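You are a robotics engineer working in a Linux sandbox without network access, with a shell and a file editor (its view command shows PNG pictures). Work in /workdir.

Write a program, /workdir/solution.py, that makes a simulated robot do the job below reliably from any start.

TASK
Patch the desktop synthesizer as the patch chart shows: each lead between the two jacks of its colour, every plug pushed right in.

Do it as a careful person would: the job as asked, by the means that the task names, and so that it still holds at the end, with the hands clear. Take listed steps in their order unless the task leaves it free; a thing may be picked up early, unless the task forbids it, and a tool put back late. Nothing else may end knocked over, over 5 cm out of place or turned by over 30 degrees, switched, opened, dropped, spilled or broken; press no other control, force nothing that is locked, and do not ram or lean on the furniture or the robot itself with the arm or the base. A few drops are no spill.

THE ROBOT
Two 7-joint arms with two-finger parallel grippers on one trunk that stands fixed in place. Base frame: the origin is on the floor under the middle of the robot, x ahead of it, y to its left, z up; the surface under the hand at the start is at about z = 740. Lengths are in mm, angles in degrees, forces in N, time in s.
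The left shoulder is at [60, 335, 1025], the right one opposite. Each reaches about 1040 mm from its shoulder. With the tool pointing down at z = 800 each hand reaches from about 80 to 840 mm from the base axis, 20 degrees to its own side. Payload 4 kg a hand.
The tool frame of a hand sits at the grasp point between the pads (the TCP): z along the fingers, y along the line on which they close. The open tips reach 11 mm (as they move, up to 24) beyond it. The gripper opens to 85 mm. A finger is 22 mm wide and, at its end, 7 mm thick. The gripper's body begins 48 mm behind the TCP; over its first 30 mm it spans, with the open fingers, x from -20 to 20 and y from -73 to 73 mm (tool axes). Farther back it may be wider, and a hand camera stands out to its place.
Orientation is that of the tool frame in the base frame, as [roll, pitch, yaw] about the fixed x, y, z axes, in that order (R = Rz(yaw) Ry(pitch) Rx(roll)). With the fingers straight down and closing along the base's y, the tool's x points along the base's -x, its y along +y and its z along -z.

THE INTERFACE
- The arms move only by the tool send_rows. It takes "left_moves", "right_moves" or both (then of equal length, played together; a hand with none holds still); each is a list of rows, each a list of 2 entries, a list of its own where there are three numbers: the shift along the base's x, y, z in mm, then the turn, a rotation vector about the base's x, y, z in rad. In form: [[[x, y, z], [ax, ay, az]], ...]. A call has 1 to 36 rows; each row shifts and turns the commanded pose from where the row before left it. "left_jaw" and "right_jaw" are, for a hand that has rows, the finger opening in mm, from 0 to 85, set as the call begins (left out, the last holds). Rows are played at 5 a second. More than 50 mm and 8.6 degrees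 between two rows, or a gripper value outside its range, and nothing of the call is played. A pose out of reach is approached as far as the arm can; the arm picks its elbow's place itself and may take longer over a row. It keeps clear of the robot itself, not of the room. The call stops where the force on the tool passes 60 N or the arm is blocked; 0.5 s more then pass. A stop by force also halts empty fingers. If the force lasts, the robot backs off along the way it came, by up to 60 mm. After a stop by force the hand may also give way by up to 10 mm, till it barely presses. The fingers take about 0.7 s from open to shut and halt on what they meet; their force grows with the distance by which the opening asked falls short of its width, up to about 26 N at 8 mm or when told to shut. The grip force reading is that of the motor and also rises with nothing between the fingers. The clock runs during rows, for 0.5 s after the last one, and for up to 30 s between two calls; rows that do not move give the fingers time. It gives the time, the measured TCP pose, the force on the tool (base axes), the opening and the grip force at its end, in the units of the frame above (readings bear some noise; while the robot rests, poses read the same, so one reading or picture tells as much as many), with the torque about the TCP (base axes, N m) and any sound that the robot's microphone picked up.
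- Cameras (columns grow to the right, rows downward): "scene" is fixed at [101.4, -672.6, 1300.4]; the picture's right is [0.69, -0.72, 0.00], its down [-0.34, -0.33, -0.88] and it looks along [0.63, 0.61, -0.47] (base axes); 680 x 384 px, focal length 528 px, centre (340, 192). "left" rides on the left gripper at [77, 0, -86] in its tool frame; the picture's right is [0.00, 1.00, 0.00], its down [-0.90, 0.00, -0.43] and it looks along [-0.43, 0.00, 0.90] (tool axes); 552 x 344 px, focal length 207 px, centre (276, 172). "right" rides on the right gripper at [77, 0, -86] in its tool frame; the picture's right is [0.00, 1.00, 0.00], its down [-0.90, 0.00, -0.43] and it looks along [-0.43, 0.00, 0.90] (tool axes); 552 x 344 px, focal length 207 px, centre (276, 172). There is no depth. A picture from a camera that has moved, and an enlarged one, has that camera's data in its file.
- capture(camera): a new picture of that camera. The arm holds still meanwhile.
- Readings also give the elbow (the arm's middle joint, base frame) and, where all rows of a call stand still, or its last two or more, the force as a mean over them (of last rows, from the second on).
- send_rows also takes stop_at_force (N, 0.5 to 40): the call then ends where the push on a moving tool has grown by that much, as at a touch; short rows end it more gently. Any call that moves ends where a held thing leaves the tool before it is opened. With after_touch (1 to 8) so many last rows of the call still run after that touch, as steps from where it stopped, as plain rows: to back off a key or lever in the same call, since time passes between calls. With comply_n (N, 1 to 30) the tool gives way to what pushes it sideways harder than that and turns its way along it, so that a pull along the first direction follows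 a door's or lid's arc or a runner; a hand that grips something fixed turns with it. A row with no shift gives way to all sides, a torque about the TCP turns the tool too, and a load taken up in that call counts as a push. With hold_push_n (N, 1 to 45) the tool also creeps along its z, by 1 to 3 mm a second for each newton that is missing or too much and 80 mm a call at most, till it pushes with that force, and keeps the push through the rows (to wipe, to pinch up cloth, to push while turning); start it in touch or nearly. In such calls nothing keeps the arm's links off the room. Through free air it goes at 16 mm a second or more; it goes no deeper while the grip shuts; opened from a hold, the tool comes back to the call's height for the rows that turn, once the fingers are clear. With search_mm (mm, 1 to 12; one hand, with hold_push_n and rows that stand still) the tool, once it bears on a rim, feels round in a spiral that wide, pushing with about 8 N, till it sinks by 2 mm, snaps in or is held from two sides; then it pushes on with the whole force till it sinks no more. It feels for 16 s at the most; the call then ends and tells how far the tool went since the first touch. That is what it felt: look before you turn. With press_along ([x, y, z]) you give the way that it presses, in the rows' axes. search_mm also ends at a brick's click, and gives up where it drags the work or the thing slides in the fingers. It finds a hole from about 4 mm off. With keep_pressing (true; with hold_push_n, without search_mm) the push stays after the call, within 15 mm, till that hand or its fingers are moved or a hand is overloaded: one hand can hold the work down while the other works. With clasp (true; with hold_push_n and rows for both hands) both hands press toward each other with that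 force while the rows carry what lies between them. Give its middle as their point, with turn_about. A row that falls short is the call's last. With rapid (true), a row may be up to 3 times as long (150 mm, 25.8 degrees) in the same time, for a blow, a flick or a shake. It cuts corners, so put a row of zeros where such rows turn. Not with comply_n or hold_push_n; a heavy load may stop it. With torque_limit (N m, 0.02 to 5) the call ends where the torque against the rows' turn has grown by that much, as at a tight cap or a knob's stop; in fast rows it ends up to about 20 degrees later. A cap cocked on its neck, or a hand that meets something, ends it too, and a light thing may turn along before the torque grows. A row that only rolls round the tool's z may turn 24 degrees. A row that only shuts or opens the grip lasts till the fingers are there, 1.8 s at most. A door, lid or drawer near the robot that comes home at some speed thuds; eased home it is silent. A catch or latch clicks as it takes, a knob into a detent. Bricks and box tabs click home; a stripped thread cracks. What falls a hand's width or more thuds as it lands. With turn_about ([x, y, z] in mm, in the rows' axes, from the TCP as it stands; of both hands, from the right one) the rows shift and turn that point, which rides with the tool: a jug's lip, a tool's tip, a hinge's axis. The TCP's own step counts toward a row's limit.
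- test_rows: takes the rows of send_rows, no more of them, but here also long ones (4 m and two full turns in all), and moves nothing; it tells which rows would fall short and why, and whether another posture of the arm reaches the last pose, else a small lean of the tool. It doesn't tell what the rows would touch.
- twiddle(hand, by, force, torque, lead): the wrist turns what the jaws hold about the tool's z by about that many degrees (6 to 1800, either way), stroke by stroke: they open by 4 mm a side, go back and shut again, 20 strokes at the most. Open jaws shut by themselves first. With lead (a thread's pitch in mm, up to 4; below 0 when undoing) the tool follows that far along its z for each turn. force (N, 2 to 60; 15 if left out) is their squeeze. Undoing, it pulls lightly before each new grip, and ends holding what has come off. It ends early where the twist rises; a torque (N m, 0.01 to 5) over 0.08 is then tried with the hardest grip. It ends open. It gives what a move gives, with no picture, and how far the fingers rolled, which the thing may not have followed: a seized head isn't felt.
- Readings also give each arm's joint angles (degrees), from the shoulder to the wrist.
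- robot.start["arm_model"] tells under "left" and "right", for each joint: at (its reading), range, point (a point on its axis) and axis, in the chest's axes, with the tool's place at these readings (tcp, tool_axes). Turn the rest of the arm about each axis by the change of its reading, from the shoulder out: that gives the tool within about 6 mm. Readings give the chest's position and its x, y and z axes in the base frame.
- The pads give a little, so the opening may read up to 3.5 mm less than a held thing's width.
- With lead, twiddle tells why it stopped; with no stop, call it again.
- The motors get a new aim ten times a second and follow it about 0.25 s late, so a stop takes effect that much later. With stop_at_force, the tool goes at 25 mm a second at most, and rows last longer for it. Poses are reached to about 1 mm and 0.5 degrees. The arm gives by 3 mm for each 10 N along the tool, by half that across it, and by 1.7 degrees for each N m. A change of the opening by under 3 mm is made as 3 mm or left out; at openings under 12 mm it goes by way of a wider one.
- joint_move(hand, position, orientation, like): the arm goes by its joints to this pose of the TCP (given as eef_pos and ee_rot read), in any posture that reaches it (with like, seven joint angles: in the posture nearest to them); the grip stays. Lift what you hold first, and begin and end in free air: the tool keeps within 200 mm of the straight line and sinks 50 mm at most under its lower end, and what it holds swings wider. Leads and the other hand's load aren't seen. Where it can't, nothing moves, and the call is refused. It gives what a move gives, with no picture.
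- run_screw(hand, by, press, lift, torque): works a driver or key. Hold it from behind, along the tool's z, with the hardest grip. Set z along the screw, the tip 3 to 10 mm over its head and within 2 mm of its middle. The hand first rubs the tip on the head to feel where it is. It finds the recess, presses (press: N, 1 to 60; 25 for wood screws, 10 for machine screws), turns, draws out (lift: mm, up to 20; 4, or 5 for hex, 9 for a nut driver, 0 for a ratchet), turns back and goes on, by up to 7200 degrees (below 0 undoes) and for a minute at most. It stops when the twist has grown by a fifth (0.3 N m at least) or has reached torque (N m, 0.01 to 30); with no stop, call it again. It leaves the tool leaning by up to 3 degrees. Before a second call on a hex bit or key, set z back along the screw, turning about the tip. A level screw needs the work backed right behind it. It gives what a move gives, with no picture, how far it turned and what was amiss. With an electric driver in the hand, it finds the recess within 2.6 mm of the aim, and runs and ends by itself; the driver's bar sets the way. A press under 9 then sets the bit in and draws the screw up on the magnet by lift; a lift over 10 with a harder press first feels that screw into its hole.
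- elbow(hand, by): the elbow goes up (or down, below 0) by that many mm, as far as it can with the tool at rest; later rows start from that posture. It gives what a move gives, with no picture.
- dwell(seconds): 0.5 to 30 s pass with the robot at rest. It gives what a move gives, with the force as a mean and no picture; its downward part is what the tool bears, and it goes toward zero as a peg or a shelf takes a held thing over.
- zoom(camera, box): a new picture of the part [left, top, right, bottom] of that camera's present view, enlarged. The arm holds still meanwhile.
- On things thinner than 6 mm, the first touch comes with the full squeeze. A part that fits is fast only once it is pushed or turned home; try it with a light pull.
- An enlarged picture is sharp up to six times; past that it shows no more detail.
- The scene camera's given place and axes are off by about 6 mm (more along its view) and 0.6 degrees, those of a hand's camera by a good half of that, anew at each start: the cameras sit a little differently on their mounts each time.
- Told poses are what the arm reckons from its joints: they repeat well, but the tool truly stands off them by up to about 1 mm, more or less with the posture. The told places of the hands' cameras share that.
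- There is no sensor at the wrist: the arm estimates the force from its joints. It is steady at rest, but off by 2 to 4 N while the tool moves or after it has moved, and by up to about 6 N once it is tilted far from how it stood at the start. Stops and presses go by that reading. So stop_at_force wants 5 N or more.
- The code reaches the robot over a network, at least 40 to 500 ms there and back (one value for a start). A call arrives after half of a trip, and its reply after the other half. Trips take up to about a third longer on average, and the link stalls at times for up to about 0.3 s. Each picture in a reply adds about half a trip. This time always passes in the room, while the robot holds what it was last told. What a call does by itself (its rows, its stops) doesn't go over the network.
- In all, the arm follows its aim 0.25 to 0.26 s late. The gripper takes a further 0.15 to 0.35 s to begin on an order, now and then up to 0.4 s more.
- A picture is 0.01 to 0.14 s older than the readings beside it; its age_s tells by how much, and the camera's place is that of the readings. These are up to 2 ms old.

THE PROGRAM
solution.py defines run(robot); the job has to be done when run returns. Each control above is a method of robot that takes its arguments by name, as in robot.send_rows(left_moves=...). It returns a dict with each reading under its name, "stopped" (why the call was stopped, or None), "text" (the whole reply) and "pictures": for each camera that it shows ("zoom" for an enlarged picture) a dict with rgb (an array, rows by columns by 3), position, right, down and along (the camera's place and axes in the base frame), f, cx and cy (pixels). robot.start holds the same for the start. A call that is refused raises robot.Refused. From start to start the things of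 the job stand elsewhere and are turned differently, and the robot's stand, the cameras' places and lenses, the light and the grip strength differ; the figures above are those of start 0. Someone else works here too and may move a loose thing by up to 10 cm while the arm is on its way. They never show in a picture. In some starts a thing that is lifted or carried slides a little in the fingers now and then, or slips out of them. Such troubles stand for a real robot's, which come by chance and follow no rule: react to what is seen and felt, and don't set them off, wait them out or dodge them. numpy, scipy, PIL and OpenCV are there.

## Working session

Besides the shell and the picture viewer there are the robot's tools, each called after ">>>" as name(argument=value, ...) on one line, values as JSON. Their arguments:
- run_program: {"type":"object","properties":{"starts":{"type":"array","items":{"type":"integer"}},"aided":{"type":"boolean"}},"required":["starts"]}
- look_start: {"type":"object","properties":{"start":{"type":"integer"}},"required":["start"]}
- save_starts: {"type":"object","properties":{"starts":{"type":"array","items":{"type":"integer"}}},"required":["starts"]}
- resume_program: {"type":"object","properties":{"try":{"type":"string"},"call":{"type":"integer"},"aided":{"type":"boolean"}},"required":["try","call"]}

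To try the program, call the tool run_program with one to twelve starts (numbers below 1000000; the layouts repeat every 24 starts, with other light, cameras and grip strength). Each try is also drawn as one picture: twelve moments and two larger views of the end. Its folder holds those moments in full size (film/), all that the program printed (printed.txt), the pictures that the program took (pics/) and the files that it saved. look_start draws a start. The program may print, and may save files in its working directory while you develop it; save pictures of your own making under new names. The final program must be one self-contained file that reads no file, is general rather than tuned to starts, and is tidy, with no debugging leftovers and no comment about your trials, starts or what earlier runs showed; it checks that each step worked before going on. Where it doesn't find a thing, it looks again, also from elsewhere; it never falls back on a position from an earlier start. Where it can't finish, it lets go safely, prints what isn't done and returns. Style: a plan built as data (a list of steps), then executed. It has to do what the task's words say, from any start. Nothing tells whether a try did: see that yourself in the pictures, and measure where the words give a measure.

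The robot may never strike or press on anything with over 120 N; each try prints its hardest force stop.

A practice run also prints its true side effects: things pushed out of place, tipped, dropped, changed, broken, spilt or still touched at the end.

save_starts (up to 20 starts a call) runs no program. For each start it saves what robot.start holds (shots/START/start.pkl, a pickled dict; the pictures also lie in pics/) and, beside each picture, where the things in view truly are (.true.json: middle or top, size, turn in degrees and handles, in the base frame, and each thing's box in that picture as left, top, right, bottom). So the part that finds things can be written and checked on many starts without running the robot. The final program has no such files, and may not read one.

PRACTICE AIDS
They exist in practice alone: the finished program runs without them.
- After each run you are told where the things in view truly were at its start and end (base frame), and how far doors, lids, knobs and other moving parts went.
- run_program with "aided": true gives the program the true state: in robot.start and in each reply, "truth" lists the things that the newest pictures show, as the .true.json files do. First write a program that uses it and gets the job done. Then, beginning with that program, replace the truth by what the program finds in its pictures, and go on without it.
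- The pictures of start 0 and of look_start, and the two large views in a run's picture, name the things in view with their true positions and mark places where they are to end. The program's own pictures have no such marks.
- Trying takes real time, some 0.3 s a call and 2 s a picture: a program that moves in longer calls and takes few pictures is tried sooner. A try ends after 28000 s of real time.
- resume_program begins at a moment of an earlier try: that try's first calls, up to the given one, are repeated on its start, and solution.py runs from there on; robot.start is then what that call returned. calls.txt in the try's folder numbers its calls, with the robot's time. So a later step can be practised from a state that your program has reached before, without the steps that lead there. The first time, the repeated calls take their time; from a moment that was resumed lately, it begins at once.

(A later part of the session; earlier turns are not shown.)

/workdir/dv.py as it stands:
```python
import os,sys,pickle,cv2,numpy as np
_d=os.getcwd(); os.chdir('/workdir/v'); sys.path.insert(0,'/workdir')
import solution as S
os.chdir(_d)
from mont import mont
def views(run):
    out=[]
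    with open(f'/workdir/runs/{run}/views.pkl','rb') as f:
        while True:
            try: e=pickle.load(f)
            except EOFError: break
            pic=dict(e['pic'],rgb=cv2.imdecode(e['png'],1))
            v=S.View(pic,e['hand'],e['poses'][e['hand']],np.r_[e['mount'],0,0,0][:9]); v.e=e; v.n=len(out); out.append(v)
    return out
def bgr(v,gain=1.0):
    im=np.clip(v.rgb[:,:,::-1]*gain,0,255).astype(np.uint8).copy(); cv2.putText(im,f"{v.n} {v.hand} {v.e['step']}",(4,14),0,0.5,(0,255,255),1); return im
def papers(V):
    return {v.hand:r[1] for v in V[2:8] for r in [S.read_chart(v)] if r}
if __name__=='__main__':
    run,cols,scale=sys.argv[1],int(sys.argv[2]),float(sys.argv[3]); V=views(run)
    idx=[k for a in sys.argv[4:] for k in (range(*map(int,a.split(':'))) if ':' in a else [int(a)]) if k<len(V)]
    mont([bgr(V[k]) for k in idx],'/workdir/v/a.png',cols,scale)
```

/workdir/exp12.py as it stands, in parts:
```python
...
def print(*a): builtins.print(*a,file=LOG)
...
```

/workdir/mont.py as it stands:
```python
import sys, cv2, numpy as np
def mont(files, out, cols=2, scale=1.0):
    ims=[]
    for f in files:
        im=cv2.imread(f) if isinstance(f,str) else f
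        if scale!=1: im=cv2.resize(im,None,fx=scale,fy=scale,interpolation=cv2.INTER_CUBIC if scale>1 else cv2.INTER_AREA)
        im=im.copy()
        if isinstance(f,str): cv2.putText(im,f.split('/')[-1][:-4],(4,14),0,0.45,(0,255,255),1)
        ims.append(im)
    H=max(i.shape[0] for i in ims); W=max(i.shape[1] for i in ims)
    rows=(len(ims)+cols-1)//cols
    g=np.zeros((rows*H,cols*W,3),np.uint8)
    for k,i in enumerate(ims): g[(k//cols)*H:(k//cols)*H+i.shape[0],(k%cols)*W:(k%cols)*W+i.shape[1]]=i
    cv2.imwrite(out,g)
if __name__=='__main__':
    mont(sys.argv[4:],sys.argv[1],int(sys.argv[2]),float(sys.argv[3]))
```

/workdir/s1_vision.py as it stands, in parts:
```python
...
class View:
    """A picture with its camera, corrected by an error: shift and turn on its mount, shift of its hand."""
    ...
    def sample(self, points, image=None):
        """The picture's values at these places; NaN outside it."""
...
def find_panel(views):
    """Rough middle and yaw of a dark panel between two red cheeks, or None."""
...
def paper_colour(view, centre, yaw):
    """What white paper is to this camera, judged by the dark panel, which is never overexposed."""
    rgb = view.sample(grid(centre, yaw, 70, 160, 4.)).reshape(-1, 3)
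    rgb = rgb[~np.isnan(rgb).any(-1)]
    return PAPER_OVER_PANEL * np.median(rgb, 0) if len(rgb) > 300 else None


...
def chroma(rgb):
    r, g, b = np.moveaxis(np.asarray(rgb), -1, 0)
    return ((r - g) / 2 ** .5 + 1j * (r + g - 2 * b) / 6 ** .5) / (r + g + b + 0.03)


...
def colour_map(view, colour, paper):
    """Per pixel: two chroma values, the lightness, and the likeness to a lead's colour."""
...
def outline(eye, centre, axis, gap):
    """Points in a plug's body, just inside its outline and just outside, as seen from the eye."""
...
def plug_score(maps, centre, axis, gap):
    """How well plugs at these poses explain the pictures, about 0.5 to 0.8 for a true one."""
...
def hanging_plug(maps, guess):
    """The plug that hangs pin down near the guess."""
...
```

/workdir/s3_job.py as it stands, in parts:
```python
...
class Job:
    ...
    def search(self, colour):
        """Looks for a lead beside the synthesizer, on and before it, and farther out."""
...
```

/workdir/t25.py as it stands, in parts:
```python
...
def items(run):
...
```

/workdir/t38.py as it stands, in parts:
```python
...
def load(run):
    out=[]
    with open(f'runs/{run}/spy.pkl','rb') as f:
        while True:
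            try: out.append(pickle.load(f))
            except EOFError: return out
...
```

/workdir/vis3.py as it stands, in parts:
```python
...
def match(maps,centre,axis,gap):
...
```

View /workdir/v/a.png

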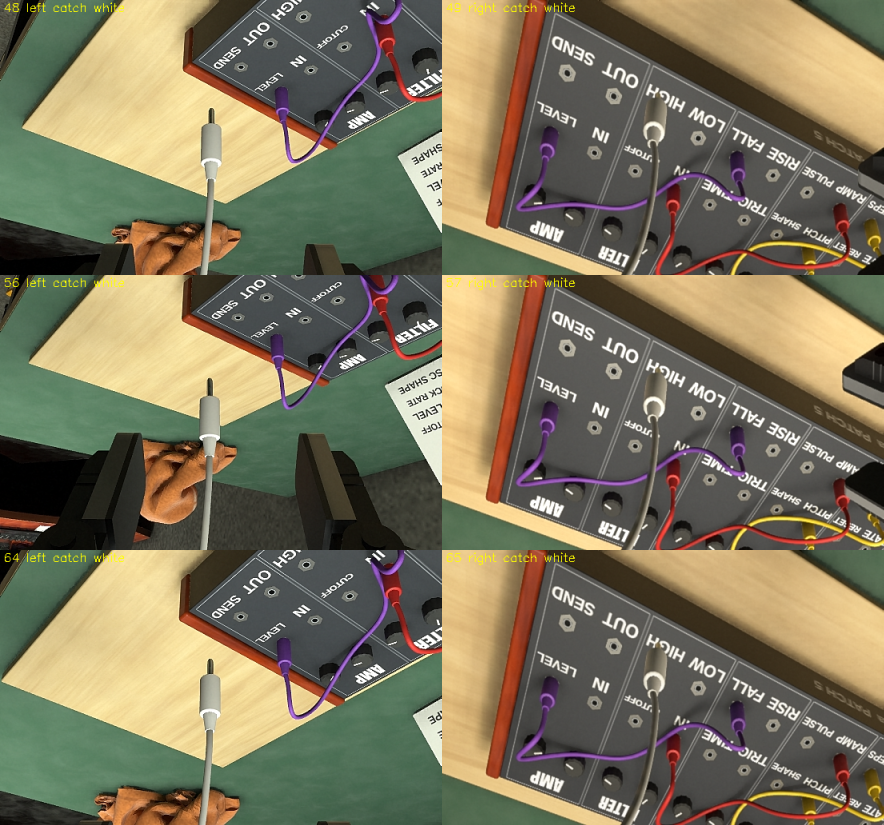

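```bash
cd /workdir; cat > t44.py <<'E'
from dv import *
import glob,re
def hang(run):
    """[(colour, (left view, right view), plug centre, score, guess)] of the last look of each catch, and the papers"""
    V=views(run); pose=S.find_panel(V[:2]); P={v.hand:S.paper_colour(v,*pose) for v in V[:2]}
    out={}; n=None
    for l in open(f'runs/{run}/log.txt'):
        m=re.match(r'  pic (\d+)',l)
        if m: n=int(m[1])
        m=re.match(r'hanging (\w+) Plug\(centre=array\(\[([^\]]*)\]\), axis=array\(\[([^\]]*)\]\), score=([\d.e-]+)\) off \[([^\]]*)\]',l)
        if m:
            c=np.array(m[2].split(','),float); out[m[1]]=((V[n-1],V[n]),c,np.array(m[3].split(','),float),float(m[4]),c-np.array(m[5].split(),float))
    return out,P,V
if __name__=='__main__':
  D={}
  for d in sorted(glob.glob('runs/050_*')+glob.glob('runs/036_*')+glob.glob('runs/029_*')):
    H,P,V=hang(d[5:])
    for col,(vs,c,a,sc,g) in H.items():
        D[d[5:],col]=([dict(pic=dict(v.e['pic']),png=v.e['png'],hand=v.hand,tool=v.tool,mount=v.e['mount']) for v in vs],c,a,sc,g,P)
    if 'white' in H:
        vs,c,a,sc,g=H['white']; s=''
        for v in vs:
            core=S.outline(v.eye,c,a,1.)[0]; rgb=np.nanmean(v.sample(core),0)/P[v.hand]; t=S.chroma(rgb)
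            s+=f' {v.hand[0]} {t.real:.3f} {t.imag:.3f} L{rgb.mean():.2f}'
        print(d[5:],round(sc,2),s)
  pickle.dump(D,open('hang.pkl','wb'))
  for col in S.INKS: x=sorted(v[3] for k,v in D.items() if k[1]==col); print(col,np.round(x[:4],2),round(np.median(x),2))
E
time python3 t44.py
```

```text
029_start100 0.45  l -0.003 -0.002 L0.76 r -0.000 0.001 L0.79
029_start101 0.54  l 0.000 0.006 L0.85 r 0.001 0.007 L0.75
029_start102 0.52  l 0.002 0.006 L0.75 r -0.002 0.001 L0.73
029_start103 0.42  l 0.000 0.003 L0.78 r -0.000 0.003 L0.67
029_start105 0.49  l -0.001 0.001 L0.82 r -0.001 0.003 L0.62
029_start106 0.38  l 0.000 0.005 L0.62 r 0.000 0.005 L0.46
029_start96 0.46  l -0.000 0.003 L0.79 r 0.001 0.007 L0.66
029_start97 0.4  l -0.001 0.001 L0.75 r -0.002 0.001 L0.67
029_start98 0.47  l -0.003 -0.003 L0.71 r -0.002 0.000 L0.64
029_start99 0.45  l 0.000 0.006 L0.80 r 0.001 0.005 L0.80
036_start122 0.42  l -0.003 -0.000 L0.77 r -0.003 -0.001 L0.61
036_start124 0.49  l 0.001 0.004 L0.77 r -0.001 0.001 L0.64
036_start126 0.59  l 0.001 0.004 L0.89 r 0.002 0.004 L0.74
036_start128 0.56  l -0.002 0.001 L0.85 r -0.000 0.003 L0.84
036_start131 0.4  l 0.001 0.001 L0.83 r -0.001 -0.001 L0.63
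036_start132 0.53  l -0.004 -0.006 L0.73 r -0.000 -0.003 L0.62
036_start133 0.52  l 0.003 0.007 L0.88 r -0.001 0.003 L0.69
036_start134 0.48  l 0.003 0.006 L0.74 r 0.000 0.004 L0.70
036_start135 0.55  l -0.001 -0.001 L0.81 r -0.003 -0.001 L0.71
036_start143 0.49  l -0.002 -0.001 L0.78 r -0.004 -0.005 L0.73
036_start146 0.52  l 0.000 0.004 L1.00 r 0.002 0.006 L0.82
050_start137 0.19  l -0.012 -0.017 L0.60 r -0.011 -0.028 L0.48
050_start150 0.55  l 0.001 0.001 L0.89 r 0.000 0.003 L0.78
050_start160 0.44  l -0.002 0.001 L0.68 r -0.004 -0.003 L0.57
050_start162 0.55  l -0.006 -0.004 L0.78 r -0.005 -0.001 L0.91
050_start163 0.5  l -0.000 0.002 L0.69 r -0.001 0.002 L0.73
050_start164 0.52  l 0.000 0.002 L0.70 r -0.003 -0.002 L0.71
050_start170 0.48  l -0.001 -0.002 L0.63 r -0.001 0.001 L0.63
050_start174 0.5  l -0.001 0.003 L0.79 r -0.001 -0.001 L0.78
050_start194 0.35  l 0.004 -0.000 L0.79 r -0.001 -0.001 L0.59
050_start198 0.45  l -0.001 0.001 L0.64 r -0.001 0.003 L0.61
050_start218 0.5  l 0.004 0.007 L0.85 r 0.004 0.007 L0.84
050_start242 0.5  l -0.002 0.001 L0.72 r -0.001 0.001 L0.86
white [0.19 0.35 0.38 0.4 ] 0.49
green [0.73 0.76 0.77 0.77] 0.81
yellow [0.79 0.8  0.8  0.8 ] 0.82
red [0.8  0.82 0.83 0.84] 0.86
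pink [0.6  0.62 0.64 0.65] 0.69
orange [0.64 0.67 0.68 0.72] 0.79
purple [0.69 0.7  0.73 0.73] 0.76
blue [0.79 0.81 0.81 0.82] 0.84
real	1m19.823s
user	1m17.861s
sys	0m3.519s
```

```bash
cd /workdir; cat > t45.py <<'E'
from dv import *
D=pickle.load(open('hang.pkl','rb'))
def mk(e): return S.View(dict(e['pic'],rgb=cv2.imdecode(e['png'],1)),e['hand'],e['tool'],e['mount'])
def find(key,col):
    es,c,a,sc,g,P=D[key]; vs=[mk(e) for e in es]
    maps=[(v,S.colour_map(v,col,P[v.hand])) for v in vs]
    p=S.hanging_plug(maps,g); return p,[round(float(S.plug_score([m],p.centre,p.axis,1.5)),2) for m in maps],np.linalg.norm(p.centre-c)
if __name__=='__main__':
    K=[k for k in D if k[1] in('red','blue','orange')][::3]
    print('false',sorted((round(p.score,2),s) for k in K for p,s,_ in [find(k,'white')])[-8:])
    print('true',sorted((round(p.score,2),s,round(d,1)) for k in D if k[1]=='white' for p,s,d in [find(k,'white')])[:10])
E
time python3 t45.py; python3 - <<'E'
from dv import *
V=views('050_start137'); k=[v.n for v in V if v.e['step']=='catch white']; a=[v.n for v in V if v.e['step']=='find_leads']; o=[v.n for v in V if v.e['step']=='pick orange']; p=[v.n for v in V if v.e['step']=='pick pink']
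print(a,o,p)
mont([bgr(V[i]) for i in (k[0],k[1],a[0],o[0],o[3],p[0])],'v/a.png',2,0.8)
E
grep "^lying\|^pick orange\|^pick pink" runs/050_start137/log.txt | sed 's/array//g; s/ \+/ /g' | cut -c1-900 | head -4
```

```text
false [(0.18, [0.12, 0.25]), (0.2, [0.02, 0.38]), (0.21, [0.31, 0.11]), (0.21, [0.41, 0.0]), (0.22, [0.19, 0.25]), (0.23, [0.19, 0.27]), (0.25, [0.5, 0.0]), (0.32, [0.44, 0.2])]
true [(0.2, [0.23, 0.16], np.float64(0.1)), (0.35, [0.59, 0.12], np.float64(0.2)), (0.37, [0.66, 0.09], np.float64(0.0)), (0.4, [0.59, 0.21], np.float64(0.1)), (0.4, [0.63, 0.16], np.float64(0.0)), (0.42, [0.6, 0.24], np.float64(0.4)), (0.42, [0.63, 0.21], np.float64(0.0)), (0.43, [0.63, 0.23], np.float64(0.0)), (0.44, [0.63, 0.25], np.float64(0.1)), (0.44, [0.65, 0.24], np.float64(0.0))]
[14, 15] [123, 124, 125, 126, 127, 128, 129, 130, 131, 132, 133, 134, 135, 136, 137, 138, 139, 140] [141, 142, 143, 144, 145, 146, 147, 148, 149, 150, 151, 152, 153, 154, 155, 156, 157, 158, 159, 160, 161, 162, 163, 164, 165, 166, 167, 168, 169, 170, 171, 172, 173, 174, 175, 176, 177, 178, 179, 180, 181, 182]
lying {'green': [(([570., 360., 761.]), 0.49), (([607., 359., 761.]), 0.47)], 'yellow': [(([797., 352., 761.]), 0.39), (([ 781., -127., 761.]), 0.73), (([ 818., -129., 761.]), 0.72)], 'red': [(([603., 280., 761.]), 0.62), (([ 629., -122., 761.]), 0.8), (([ 667., -123., 761.]), 0.79), (([591., -40., 761.]), 0.46)], 'white': [(([ 552., -119., 761.]), 0.68), (([ 590., -120., 761.]), 0.64), (([ 784., -263., 761.]), 0.34), (([ 547., -186., 761.]), 0.33)], 'orange': [(([797., 352., 761.]), 0.46), (([836., 351., 761.]), 0.44)], 'purple': [(([ 743., -126., 761.]), 0.79), (([ 705., -124., 761.]), 0.78)], 'blue': [(([759., 353., 761.]), 0.57), (([721., 354., 761.]), 0.53)], 'pink': []}
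pick orange left (False, 35.0) Plug(centre=([797.48, 351.73, 760.6 ]), axis=([-0.01, -1. , 0. ]), score=0.46379073420439093) []
lying {'orange': []}
lying {'orange': [(([813., 307., 761.]), 0.46), (([764., 308., 761.]), 0.41), (([726., 311., 761.]), 0.4), (([708., 311., 761.]), 0.37), (([751., 310., 761.]), 0.36), (([777., 296., 807.]), 0.54), (([694., 298., 807.]), 0.47), (([736., 298., 807.]), 0.46), (([704., 300., 807.]), 0.42), (([751., -82., 761.]), 0.44), (([799., -83., 761.]), 0.44), (([727., -81., 761.]), 0.42), (([762., -72., 807.]), 0.52), (([702., -69., 807.]), 0.46), (([729., -70., 807.]), 0.45), (([739., -71., 807.]), 0.42)]}
real	0m21.083s
user	0m21.158s
sys	0m0.741s
```

View /workdir/v/a.png

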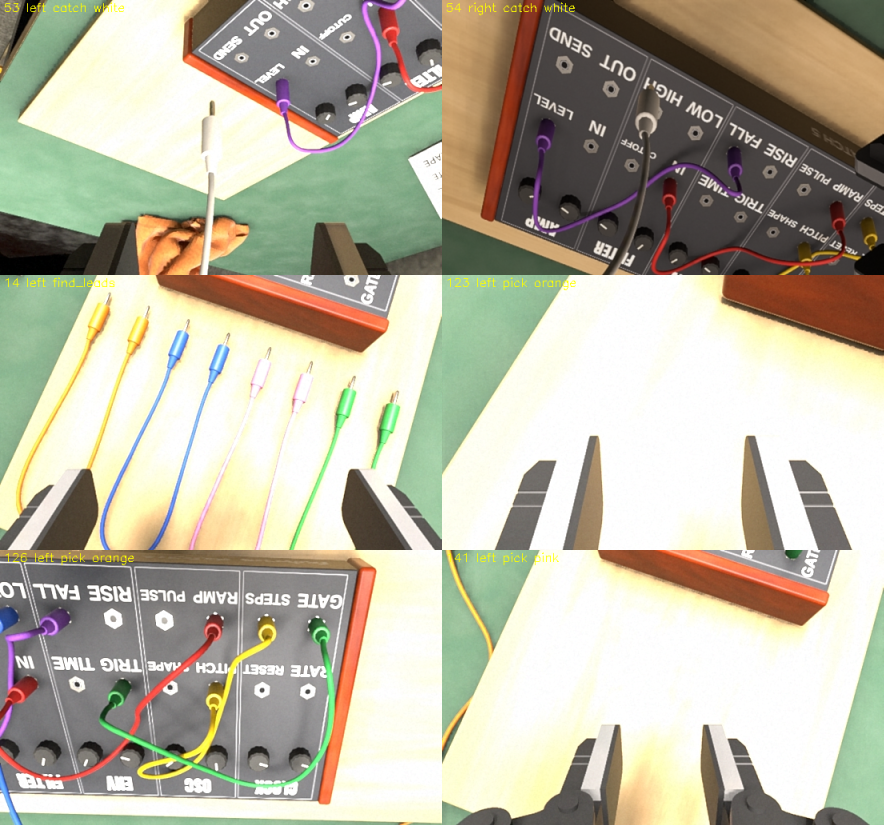

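```bash
cd /workdir; cat > t46.py <<'E'
import glob,re,numpy as np,collections,sys
np.set_printoptions(precision=1,suppress=True,linewidth=200)
R=collections.defaultdict(list); N=collections.Counter(); dur=[]
for f in sorted(sum((glob.glob(f'runs/{a}_*/log.txt') for a in sys.argv[1:]),[])):
    for blk in open(f).read().split('===== ')[1:]:
        if not blk.startswith('plug_in'): continue
        key=' '.join(blk.split('\n')[0].split()[1:]); L=blk.split('\n')
        k=next((i for i,l in enumerate(L) if re.match(r'SAY  \w\w[lr] ',l)),None)
        if k is None: continue
        h=L[k].split()[1][2]; N[key,h]+=1
        m=re.search(r'first touch: \[([^\]]*)\]',' '.join(L[k:k+3]))
        if m:
            t=[float(re.search(r' t ([\d.]+)',l)[1]) for l in L[k-2:k+2] if re.search(r'^ +t ',l)]
            d=np.array(m[1].split(','),float); dur.append(t[-1]-t[-2]); R[key,h].append((d,dur[-1],float(L[k].split()[2])))
for k in sorted(N,key=lambda k:k[1]):
    print(k,N[k],len(R[k]),' '.join(f'({d[0]:.1f},{d[1]:.1f}|{t:.0f})' for d,t,z in R[k])[:330])
print(np.percentile(dur,[10,50,75,90]))
E
python3 t46.py 050 036 029
```

```text
('yellow 1', 'l') 33 7 (-1.5,1.0|17) (0.0,-0.8|3) (-1.2,0.0|4) (-0.3,0.0|4) (-1.4,1.6|17) (-0.8,-0.1|3) (-0.9,-0.1|3)
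('purple 5', 'l') 33 12 (-1.2,-0.1|4) (-1.5,-0.5|4) (-1.7,0.5|6) (-2.5,-0.3|10) (-1.8,-0.2|4) (-2.6,-1.1|5) (-0.5,-0.2|4) (-0.9,0.1|4) (-3.3,-1.4|5) (-0.4,0.9|4) (-2.0,0.1|4) (-1.0,0.1|3)
('red 2', 'l') 35 14 (-1.2,2.9|6) (-0.5,-0.4|3) (-2.9,0.8|9) (-0.3,0.7|4) (-2.3,0.8|18) (-3.1,1.6|12) (-2.8,1.8|18) (-0.7,-0.5|3) (-0.7,-0.2|3) (-0.4,0.0|2) (1.4,6.2|17) (0.6,1.2|17) (-1.6,-1.2|4) (5.1,-3.5|18)
('white 10', 'l') 31 6 (-0.3,2.1|18) (-0.4,0.8|4) (-3.0,-0.3|5) (-0.3,1.5|17) (-2.1,-1.4|5) (-2.9,-0.4|6)
('orange 4', 'l') 28 7 (6.0,0.3|17) (-3.3,-1.7|5) (-0.7,-0.2|3) (-1.4,0.3|3) (-2.5,-0.4|3) (-0.7,-0.1|3) (-1.8,1.2|4)
('blue 6', 'l') 29 9 (5.8,1.4|17) (-3.2,-1.3|5) (-3.3,0.3|18) (0.7,-0.3|18) (-2.3,-1.9|6) (-2.4,0.9|10) (-3.8,-1.5|5) (6.7,0.3|17) (-4.2,1.9|12)
('pink 13', 'l') 27 20 (0.5,-2.7|5) (-0.5,0.8|6) (1.2,0.0|10) (0.3,-0.6|4) (-0.1,0.7|4) (0.6,1.2|6) (0.1,-0.7|4) (-2.3,-0.7|17) (0.6,-0.4|3) (0.0,-0.2|4) (0.3,-0.4|4) (0.3,-0.4|3) (0.9,-0.5|3) (-0.9,-1.5|7) (0.1,-0.1|3) (-1.0,0.4|17) (0.5,-1.9|6) (-3.4,-0.4|17) (-3.1,1.0|9) (-1.6,0.2|7)
('green 0', 'l') 28 9 (-0.7,0.6|3) (-0.1,1.8|18) (-3.9,0.6|11) (-2.3,0.7|9) (-1.0,-0.4|4) (-0.8,-0.4|3) (-0.4,0.1|4) (-0.7,0.6|3) (-1.8,-0.2|7)
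('yellow 12', 'r') 33 2 (-1.0,-1.3|18) (0.4,-0.7|3)
('purple 19', 'r') 33 4 (-0.9,-0.7|3) (-0.8,-0.2|3) (-0.7,0.2|5) (0.0,-1.6|4)
('red 16', 'r') 33 2 (-0.9,-0.6|4) (-0.6,-1.0|3)
('white 3', 'r') 31 5 (-3.5,-1.6|9) (-0.3,0.1|3) (0.0,-0.9|3) (0.5,-0.2|3) (0.2,0.1|3)
('orange 17', 'r') 27 4 (0.0,1.0|18) (-0.9,-0.8|18) (-0.7,0.7|17) (-1.5,0.4|17)
('blue 18', 'r') 27 3 (-3.1,-2.1|10) (-2.6,-1.7|8) (-0.8,0.4|4)
('pink 9', 'r') 27 4 (-0.3,1.2|11) (-0.3,2.2|18) (-0.4,-0.3|3) (-6.7,0.0|14)
('green 14', 'r') 28 1 (-0.3,0.0|3)
[ 2.9  5.1 11.3 17.4]
```

```bash
cd /workdir; python3 - <<'E'
from dv import *
T=[]
for run,step in (('050_start160','plug_in red 2'),('050_start242','plug_in red 2'),('050_start198','plug_in blue 6')):
    V=views(run); k=[v for v in V if v.e['step']==step]
    T+=[bgr(k[0],1.3),bgr(k[1],1.3)]
mont(T,'v/a.png',2,0.9)
E
```

```text
(no output)
```

View /workdir/v/a.png

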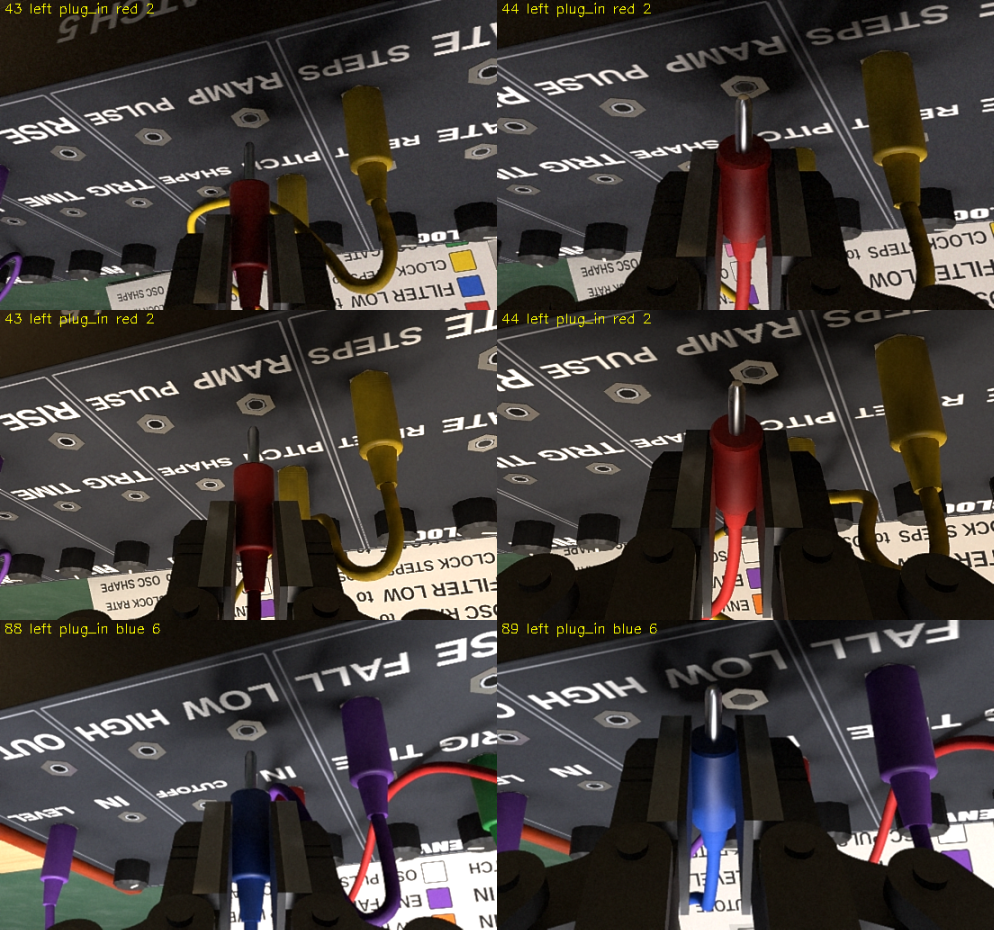

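```bash
cd /workdir; cat > t47.py <<'E'
import glob,re,numpy as np,collections,sys
np.set_printoptions(precision=2,suppress=True,linewidth=200)
R=collections.defaultdict(list); S=collections.defaultdict(list)
pat=re.compile(r'^ +t ([\d.]+) R [\d.]+ ([lr]) \[([^\]]*)\] \[([^\]]*)\] F \[([^\]]*)\]')
for f in sorted(sum((glob.glob(f'runs/{a}_*/log.txt') for a in sys.argv[1:]),[])):
    for blk in open(f).read().split('===== ')[1:]:
        if not blk.startswith('plug_in'): continue
        key=' '.join(blk.split('\n')[0].split()[1:]); L=blk.split('\n')
        k=next((i for i,l in enumerate(L) if re.match(r'SAY  \w\w[lr] ',l)),None)
        if k is None: continue
        h=L[k].split()[1][2]; touched=float(L[k].split()[2])
        P=[(i,np.array(m[3].split(','),float),np.array(m[4].split(','),float),np.array(m[5].split(','),float)) for i,l in enumerate(L) for m in [pat.match(l)] if m and m[2]==h]
        before=[p for p in P if p[0]<k][-2]; at=[p for p in P if p[0]<k][-1]
        j=next((i for i,l in enumerate(L) if l.startswith('SAY h')),None)
        if j is None or not any(l.startswith('SAY pS') for l in L[:j]): continue
        seated,loose=[p for p in P if p[0]<j][-2:]
        a=np.radians(before[2][2]+180); M=np.array([[np.cos(a),np.sin(a),0],[-np.sin(a),np.cos(a),0],[0,0,1]])
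        row=np.r_[touched,(M@(at[1]-before[1]))[:2],(M@(seated[1]-before[1]))[:2],(M@(seated[3]-loose[3]))[:3],(M@(seated[1]-loose[1]))[:2]]
        R[key,h].append(row); S[f.split('/')[1],h].append(row)
print('key n touched at(f,s) seated(f,s) dF(f,s,z) seated-loose(f,s)  [hits only]; misses: seated')
for k in sorted(R,key=lambda k:k[1]):
    A=np.array(R[k]); hit=A[A[:,0]>5]; miss=A[A[:,0]<=5]
    print(k,len(hit),hit.mean(0),'sd',hit[:,3:5].std(0),'|',len(miss),np.median(miss[:,3:5],0) if len(miss) else '',miss[:,0].astype(int))
E
python3 t47.py 050 036 029
```

```text
Traceback (most recent call last):
  File "/workdir/t47.py", line 13, in <module>
    before=[p for p in P if p[0]<k][-2]; at=[p for p in P if p[0]<k][-1]
           ~~~~~~~~~~~~~~~~~~~~~~~~^^^^
IndexError: list index out of range
```

```bash
cd /workdir && wc -l s0_dev.py s1_vision.py s2_arms.py s3_job.py && cat s2_arms.py
```

```text
   61 s0_dev.py
  417 s1_vision.py
  171 s2_arms.py
  619 s3_job.py
 1268 total
# ---------------------------------------------------------------- the arms

SIDE = {'left': 1, 'right': -1}
OTHER = {'left': 'right', 'right': 'left'}
SHOULDER = {hand: np.array([60., 335. * side, 1025.]) for hand, side in SIDE.items()}
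POSTURE = [-10, 35, -50, 95, 45, 55, 130]
WRIST_BEHIND_TCP, LONGEST_REACH = 309.5, 712.0
CAMERA = np.array([77., 0., -86.])
CAMERA_AXES = np.array([[0, -.903, -.429], [1, 0, 0], [0, -.429, .903]])
STILL = [[0, 0, 0], [0, 0, 0]]

# A plug is held aslant of the fingers, so that its cable clears the palm and its pin the fingertips.
SLANT = 35.0
PIN_WAY = np.array([np.sin(np.radians(SLANT)), 0, np.cos(np.radians(SLANT))])
BESIDE_PIN = np.array([PIN_WAY[2], 0, -PIN_WAY[0]])
FINGER_CORNER = np.array([-11., 0., 24.])

# A plug in the tool's axes, and whether it can be plugged in from that grip.
Grip = namedtuple('Grip', 'centre axis handy')
UPRIGHT = Grip(22 * PIN_WAY - 11.5 * BESIDE_PIN, PIN_WAY, True)

# An opening that frees a plug and lets no cable in beside it.
LOOSE = 17


class Trouble(Exception):
    """A step did not work out."""


def tool_axes(z, x):
    z = unit(z)
    x = unit(x - z * (x @ z))
    return np.stack([x, np.cross(z, x), z], 1)


def leaning(azimuth, lean=SLANT):
    """Fingers down, leaning so that they point toward the azimuth, the camera underneath."""
    lean = np.radians(lean)
    return tool_axes(heading(azimuth) * np.sin(lean) - UP * np.cos(lean), -UP)


def scooping(azimuth, dip=SLANT):
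    """Fingers toward the azimuth and dipping by so much, the camera on top."""
    dip = np.radians(dip)
    return tool_axes(heading(azimuth) * np.cos(dip) - UP * np.sin(dip), UP)


def between(first, second, share):
    """Axes part of the way from one to the other: the fingers swing straight while the tool rolls about them."""
    swing = Rotation.align_vectors([second[:, 2]], [first[:, 2]])[0]
    roll = Rotation.from_matrix(first.T @ swing.as_matrix().T @ second)
    swing, roll = (Rotation.from_rotvec(share * turn.as_rotvec()).as_matrix() for turn in (swing, roll))
    return swing @ first @ roll


def stretch(hand, position, axes):
    """Distance from the shoulder to the wrist at this pose of the tool."""
    return np.linalg.norm(position - WRIST_BEHIND_TCP * axes[:, 2] - SHOULDER[hand])


def within_reach(hand, position, axes):
    """The pose, drawn level toward the shoulder as far as the arm's reach asks."""
    arm = position - WRIST_BEHIND_TCP * axes[:, 2] - SHOULDER[hand]
    level, room = arm * [1, 1, 0], np.sqrt(max(LONGEST_REACH ** 2 - arm[2] ** 2, 0))
    return position - max(0, np.linalg.norm(level) - room) * unit(level), axes


class Arms:
    """Moves the hands and takes their pictures."""

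    def __init__(self, robot):
        self.robot, self.reading = robot, robot.start
        self.error = {hand: np.zeros(9) for hand in SIDE}
        self.lens = robot.start['pictures']
        self.snapped = False

    def pose(self, hand):
        return (self.reading[hand + '_eef_pos'] + self.error[hand][6:],
                Rotation.from_euler('xyz', self.reading[hand + '_ee_rot'], degrees=True).as_matrix())

    def width(self, hand):
        return self.reading[hand + '_width']

    def send(self, rows, jaws=None, **options):
        options.update({hand + '_moves': moves for hand, moves in rows.items()})
        options.update({hand + '_jaw': width for hand, width in (jaws or {}).items()})
        self.reading = self.robot.send_rows(**options)
        self.snapped = self.heard('snap') or self.snapped
        report(self.reading, rows)  #dev
        if self.heard('pop'): say('POP')  #dev
        if self.heard('thud'): say('THUD')  #dev

    def grip(self, hand, width):
        self.send({hand: [STILL]}, {hand: width})

    def shift(self, hand, steps):
        self.send({hand: [[step.tolist(), [0, 0, 0]] for step in steps]})

    def wait(self, seconds):
        self.reading = self.robot.dwell(seconds=seconds)

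    def rows_through(self, ways, speed, easing, turning=8.3):
        """Rows that take the hands through their poses together, averaged over so many rows."""
        ways = {hand: [self.pose(hand), *way] for hand, way in ways.items()}
        places = {hand: np.array([p for p, _ in way], float) for hand, way in ways.items()}
        turns = {hand: Rotation.from_matrix([axes for _, axes in way]) for hand, way in ways.items()}
        legs = [np.linalg.norm(np.diff(p, axis=0), axis=1) / speed for p in places.values()]
        legs += [np.degrees((r[1:] * r[:-1].inv()).magnitude()) / turning for r in turns.values()]
        knots = np.r_[0, np.cumsum(np.max(legs, 0) + 1e-6)]
        times = np.pad(np.linspace(0, knots[-1], int(np.ceil(knots[-1])) + 1), easing - 1, 'edge')
        windows = np.lib.stride_tricks.sliding_window_view(times, easing)
        rows = {}
        for hand in ways:
            shifts = np.diff([np.interp(windows, knots, p).mean(1) for p in places[hand].T]).T
            axes = Rotation.concatenate([Slerp(knots, turns[hand])(window).mean() for window in windows])
            rows[hand] = np.stack([shifts, (axes[1:] * axes[:-1].inv()).as_rotvec()], 1).tolist()
        return rows

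    def move(self, ways, speed=48., easing=3, jaws=None, **options):
        """Takes each hand through its list of (position, axes); tells whether all arrived."""
        rows = self.rows_through(ways, speed, easing)
        for first in range(0, len(next(iter(rows.values()))), 36):
            self.send({hand: moves[first:first + 36] for hand, moves in rows.items()}, jaws, **options)
            if self.reading['stopped']:
                return False
        return all(self.is_at(hand, *way[-1]) for hand, way in ways.items())

    def can_reach(self, hand, way):
        rows = self.rows_through({hand: way}, 150, 1, 25)[hand][:36]
        return 'fall short' not in self.robot.test_rows(**{hand + '_moves': rows})['text']

    def heard(self, sound):
        return any(line.startswith('heard') and sound in line for line in self.reading['text'].splitlines())

    def is_wound_up(self, hand):
        return np.abs(np.subtract(self.reading[hand + '_joint angles'], POSTURE)).max() > 100

    def is_at(self, hand, position, axes):
        here, turned = self.pose(hand)
        return np.linalg.norm(here - position) < 4 and Rotation.from_matrix(turned @ axes.T).magnitude() < 0.05

    def unwind(self, hand, position, axes):
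        """Goes to a pose in free air by the joints, into the usual posture."""
        try:
            self.reading = self.robot.joint_move(
                hand=hand, position=list(map(float, position)), like=POSTURE,
                orientation=Rotation.from_matrix(axes).as_euler('xyz', degrees=True).tolist())
            report(self.reading, [hand], 'unwind')  #dev
        except self.robot.Refused:
            note('unwind refused')  #dev
            self.move({hand: [(position, axes)]})

    def look(self, hand, point=None, size=None):
        """A picture from a hand: the whole view, or enlarged to so many mm about a point."""
        if point is None:
            reply = self.robot.capture(camera=hand)
            picture = reply['pictures'][hand]
        else:
            position, axes = self.pose(hand)
            lens = self.lens[hand]
            middle = np.array([lens['cx'], lens['cy']])
            q = ((point - position) @ axes - CAMERA) @ CAMERA_AXES
            depth = max(q[2], 1.)
            half = middle * np.clip(lens['f'] * size / depth / 2 / middle[1], 1 / 6, 1)
            pixel = np.clip(middle + lens['f'] * q[:2] / depth, half, 2 * middle - half)
            reply = self.robot.zoom(camera=hand, box=[int(v) for v in (*(pixel - half), *(pixel + half))])
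            picture = reply['pictures']['zoom']
        keep(picture, hand, self, reply)  #dev
        return View(picture, hand, self.pose(hand), self.error[hand])
```

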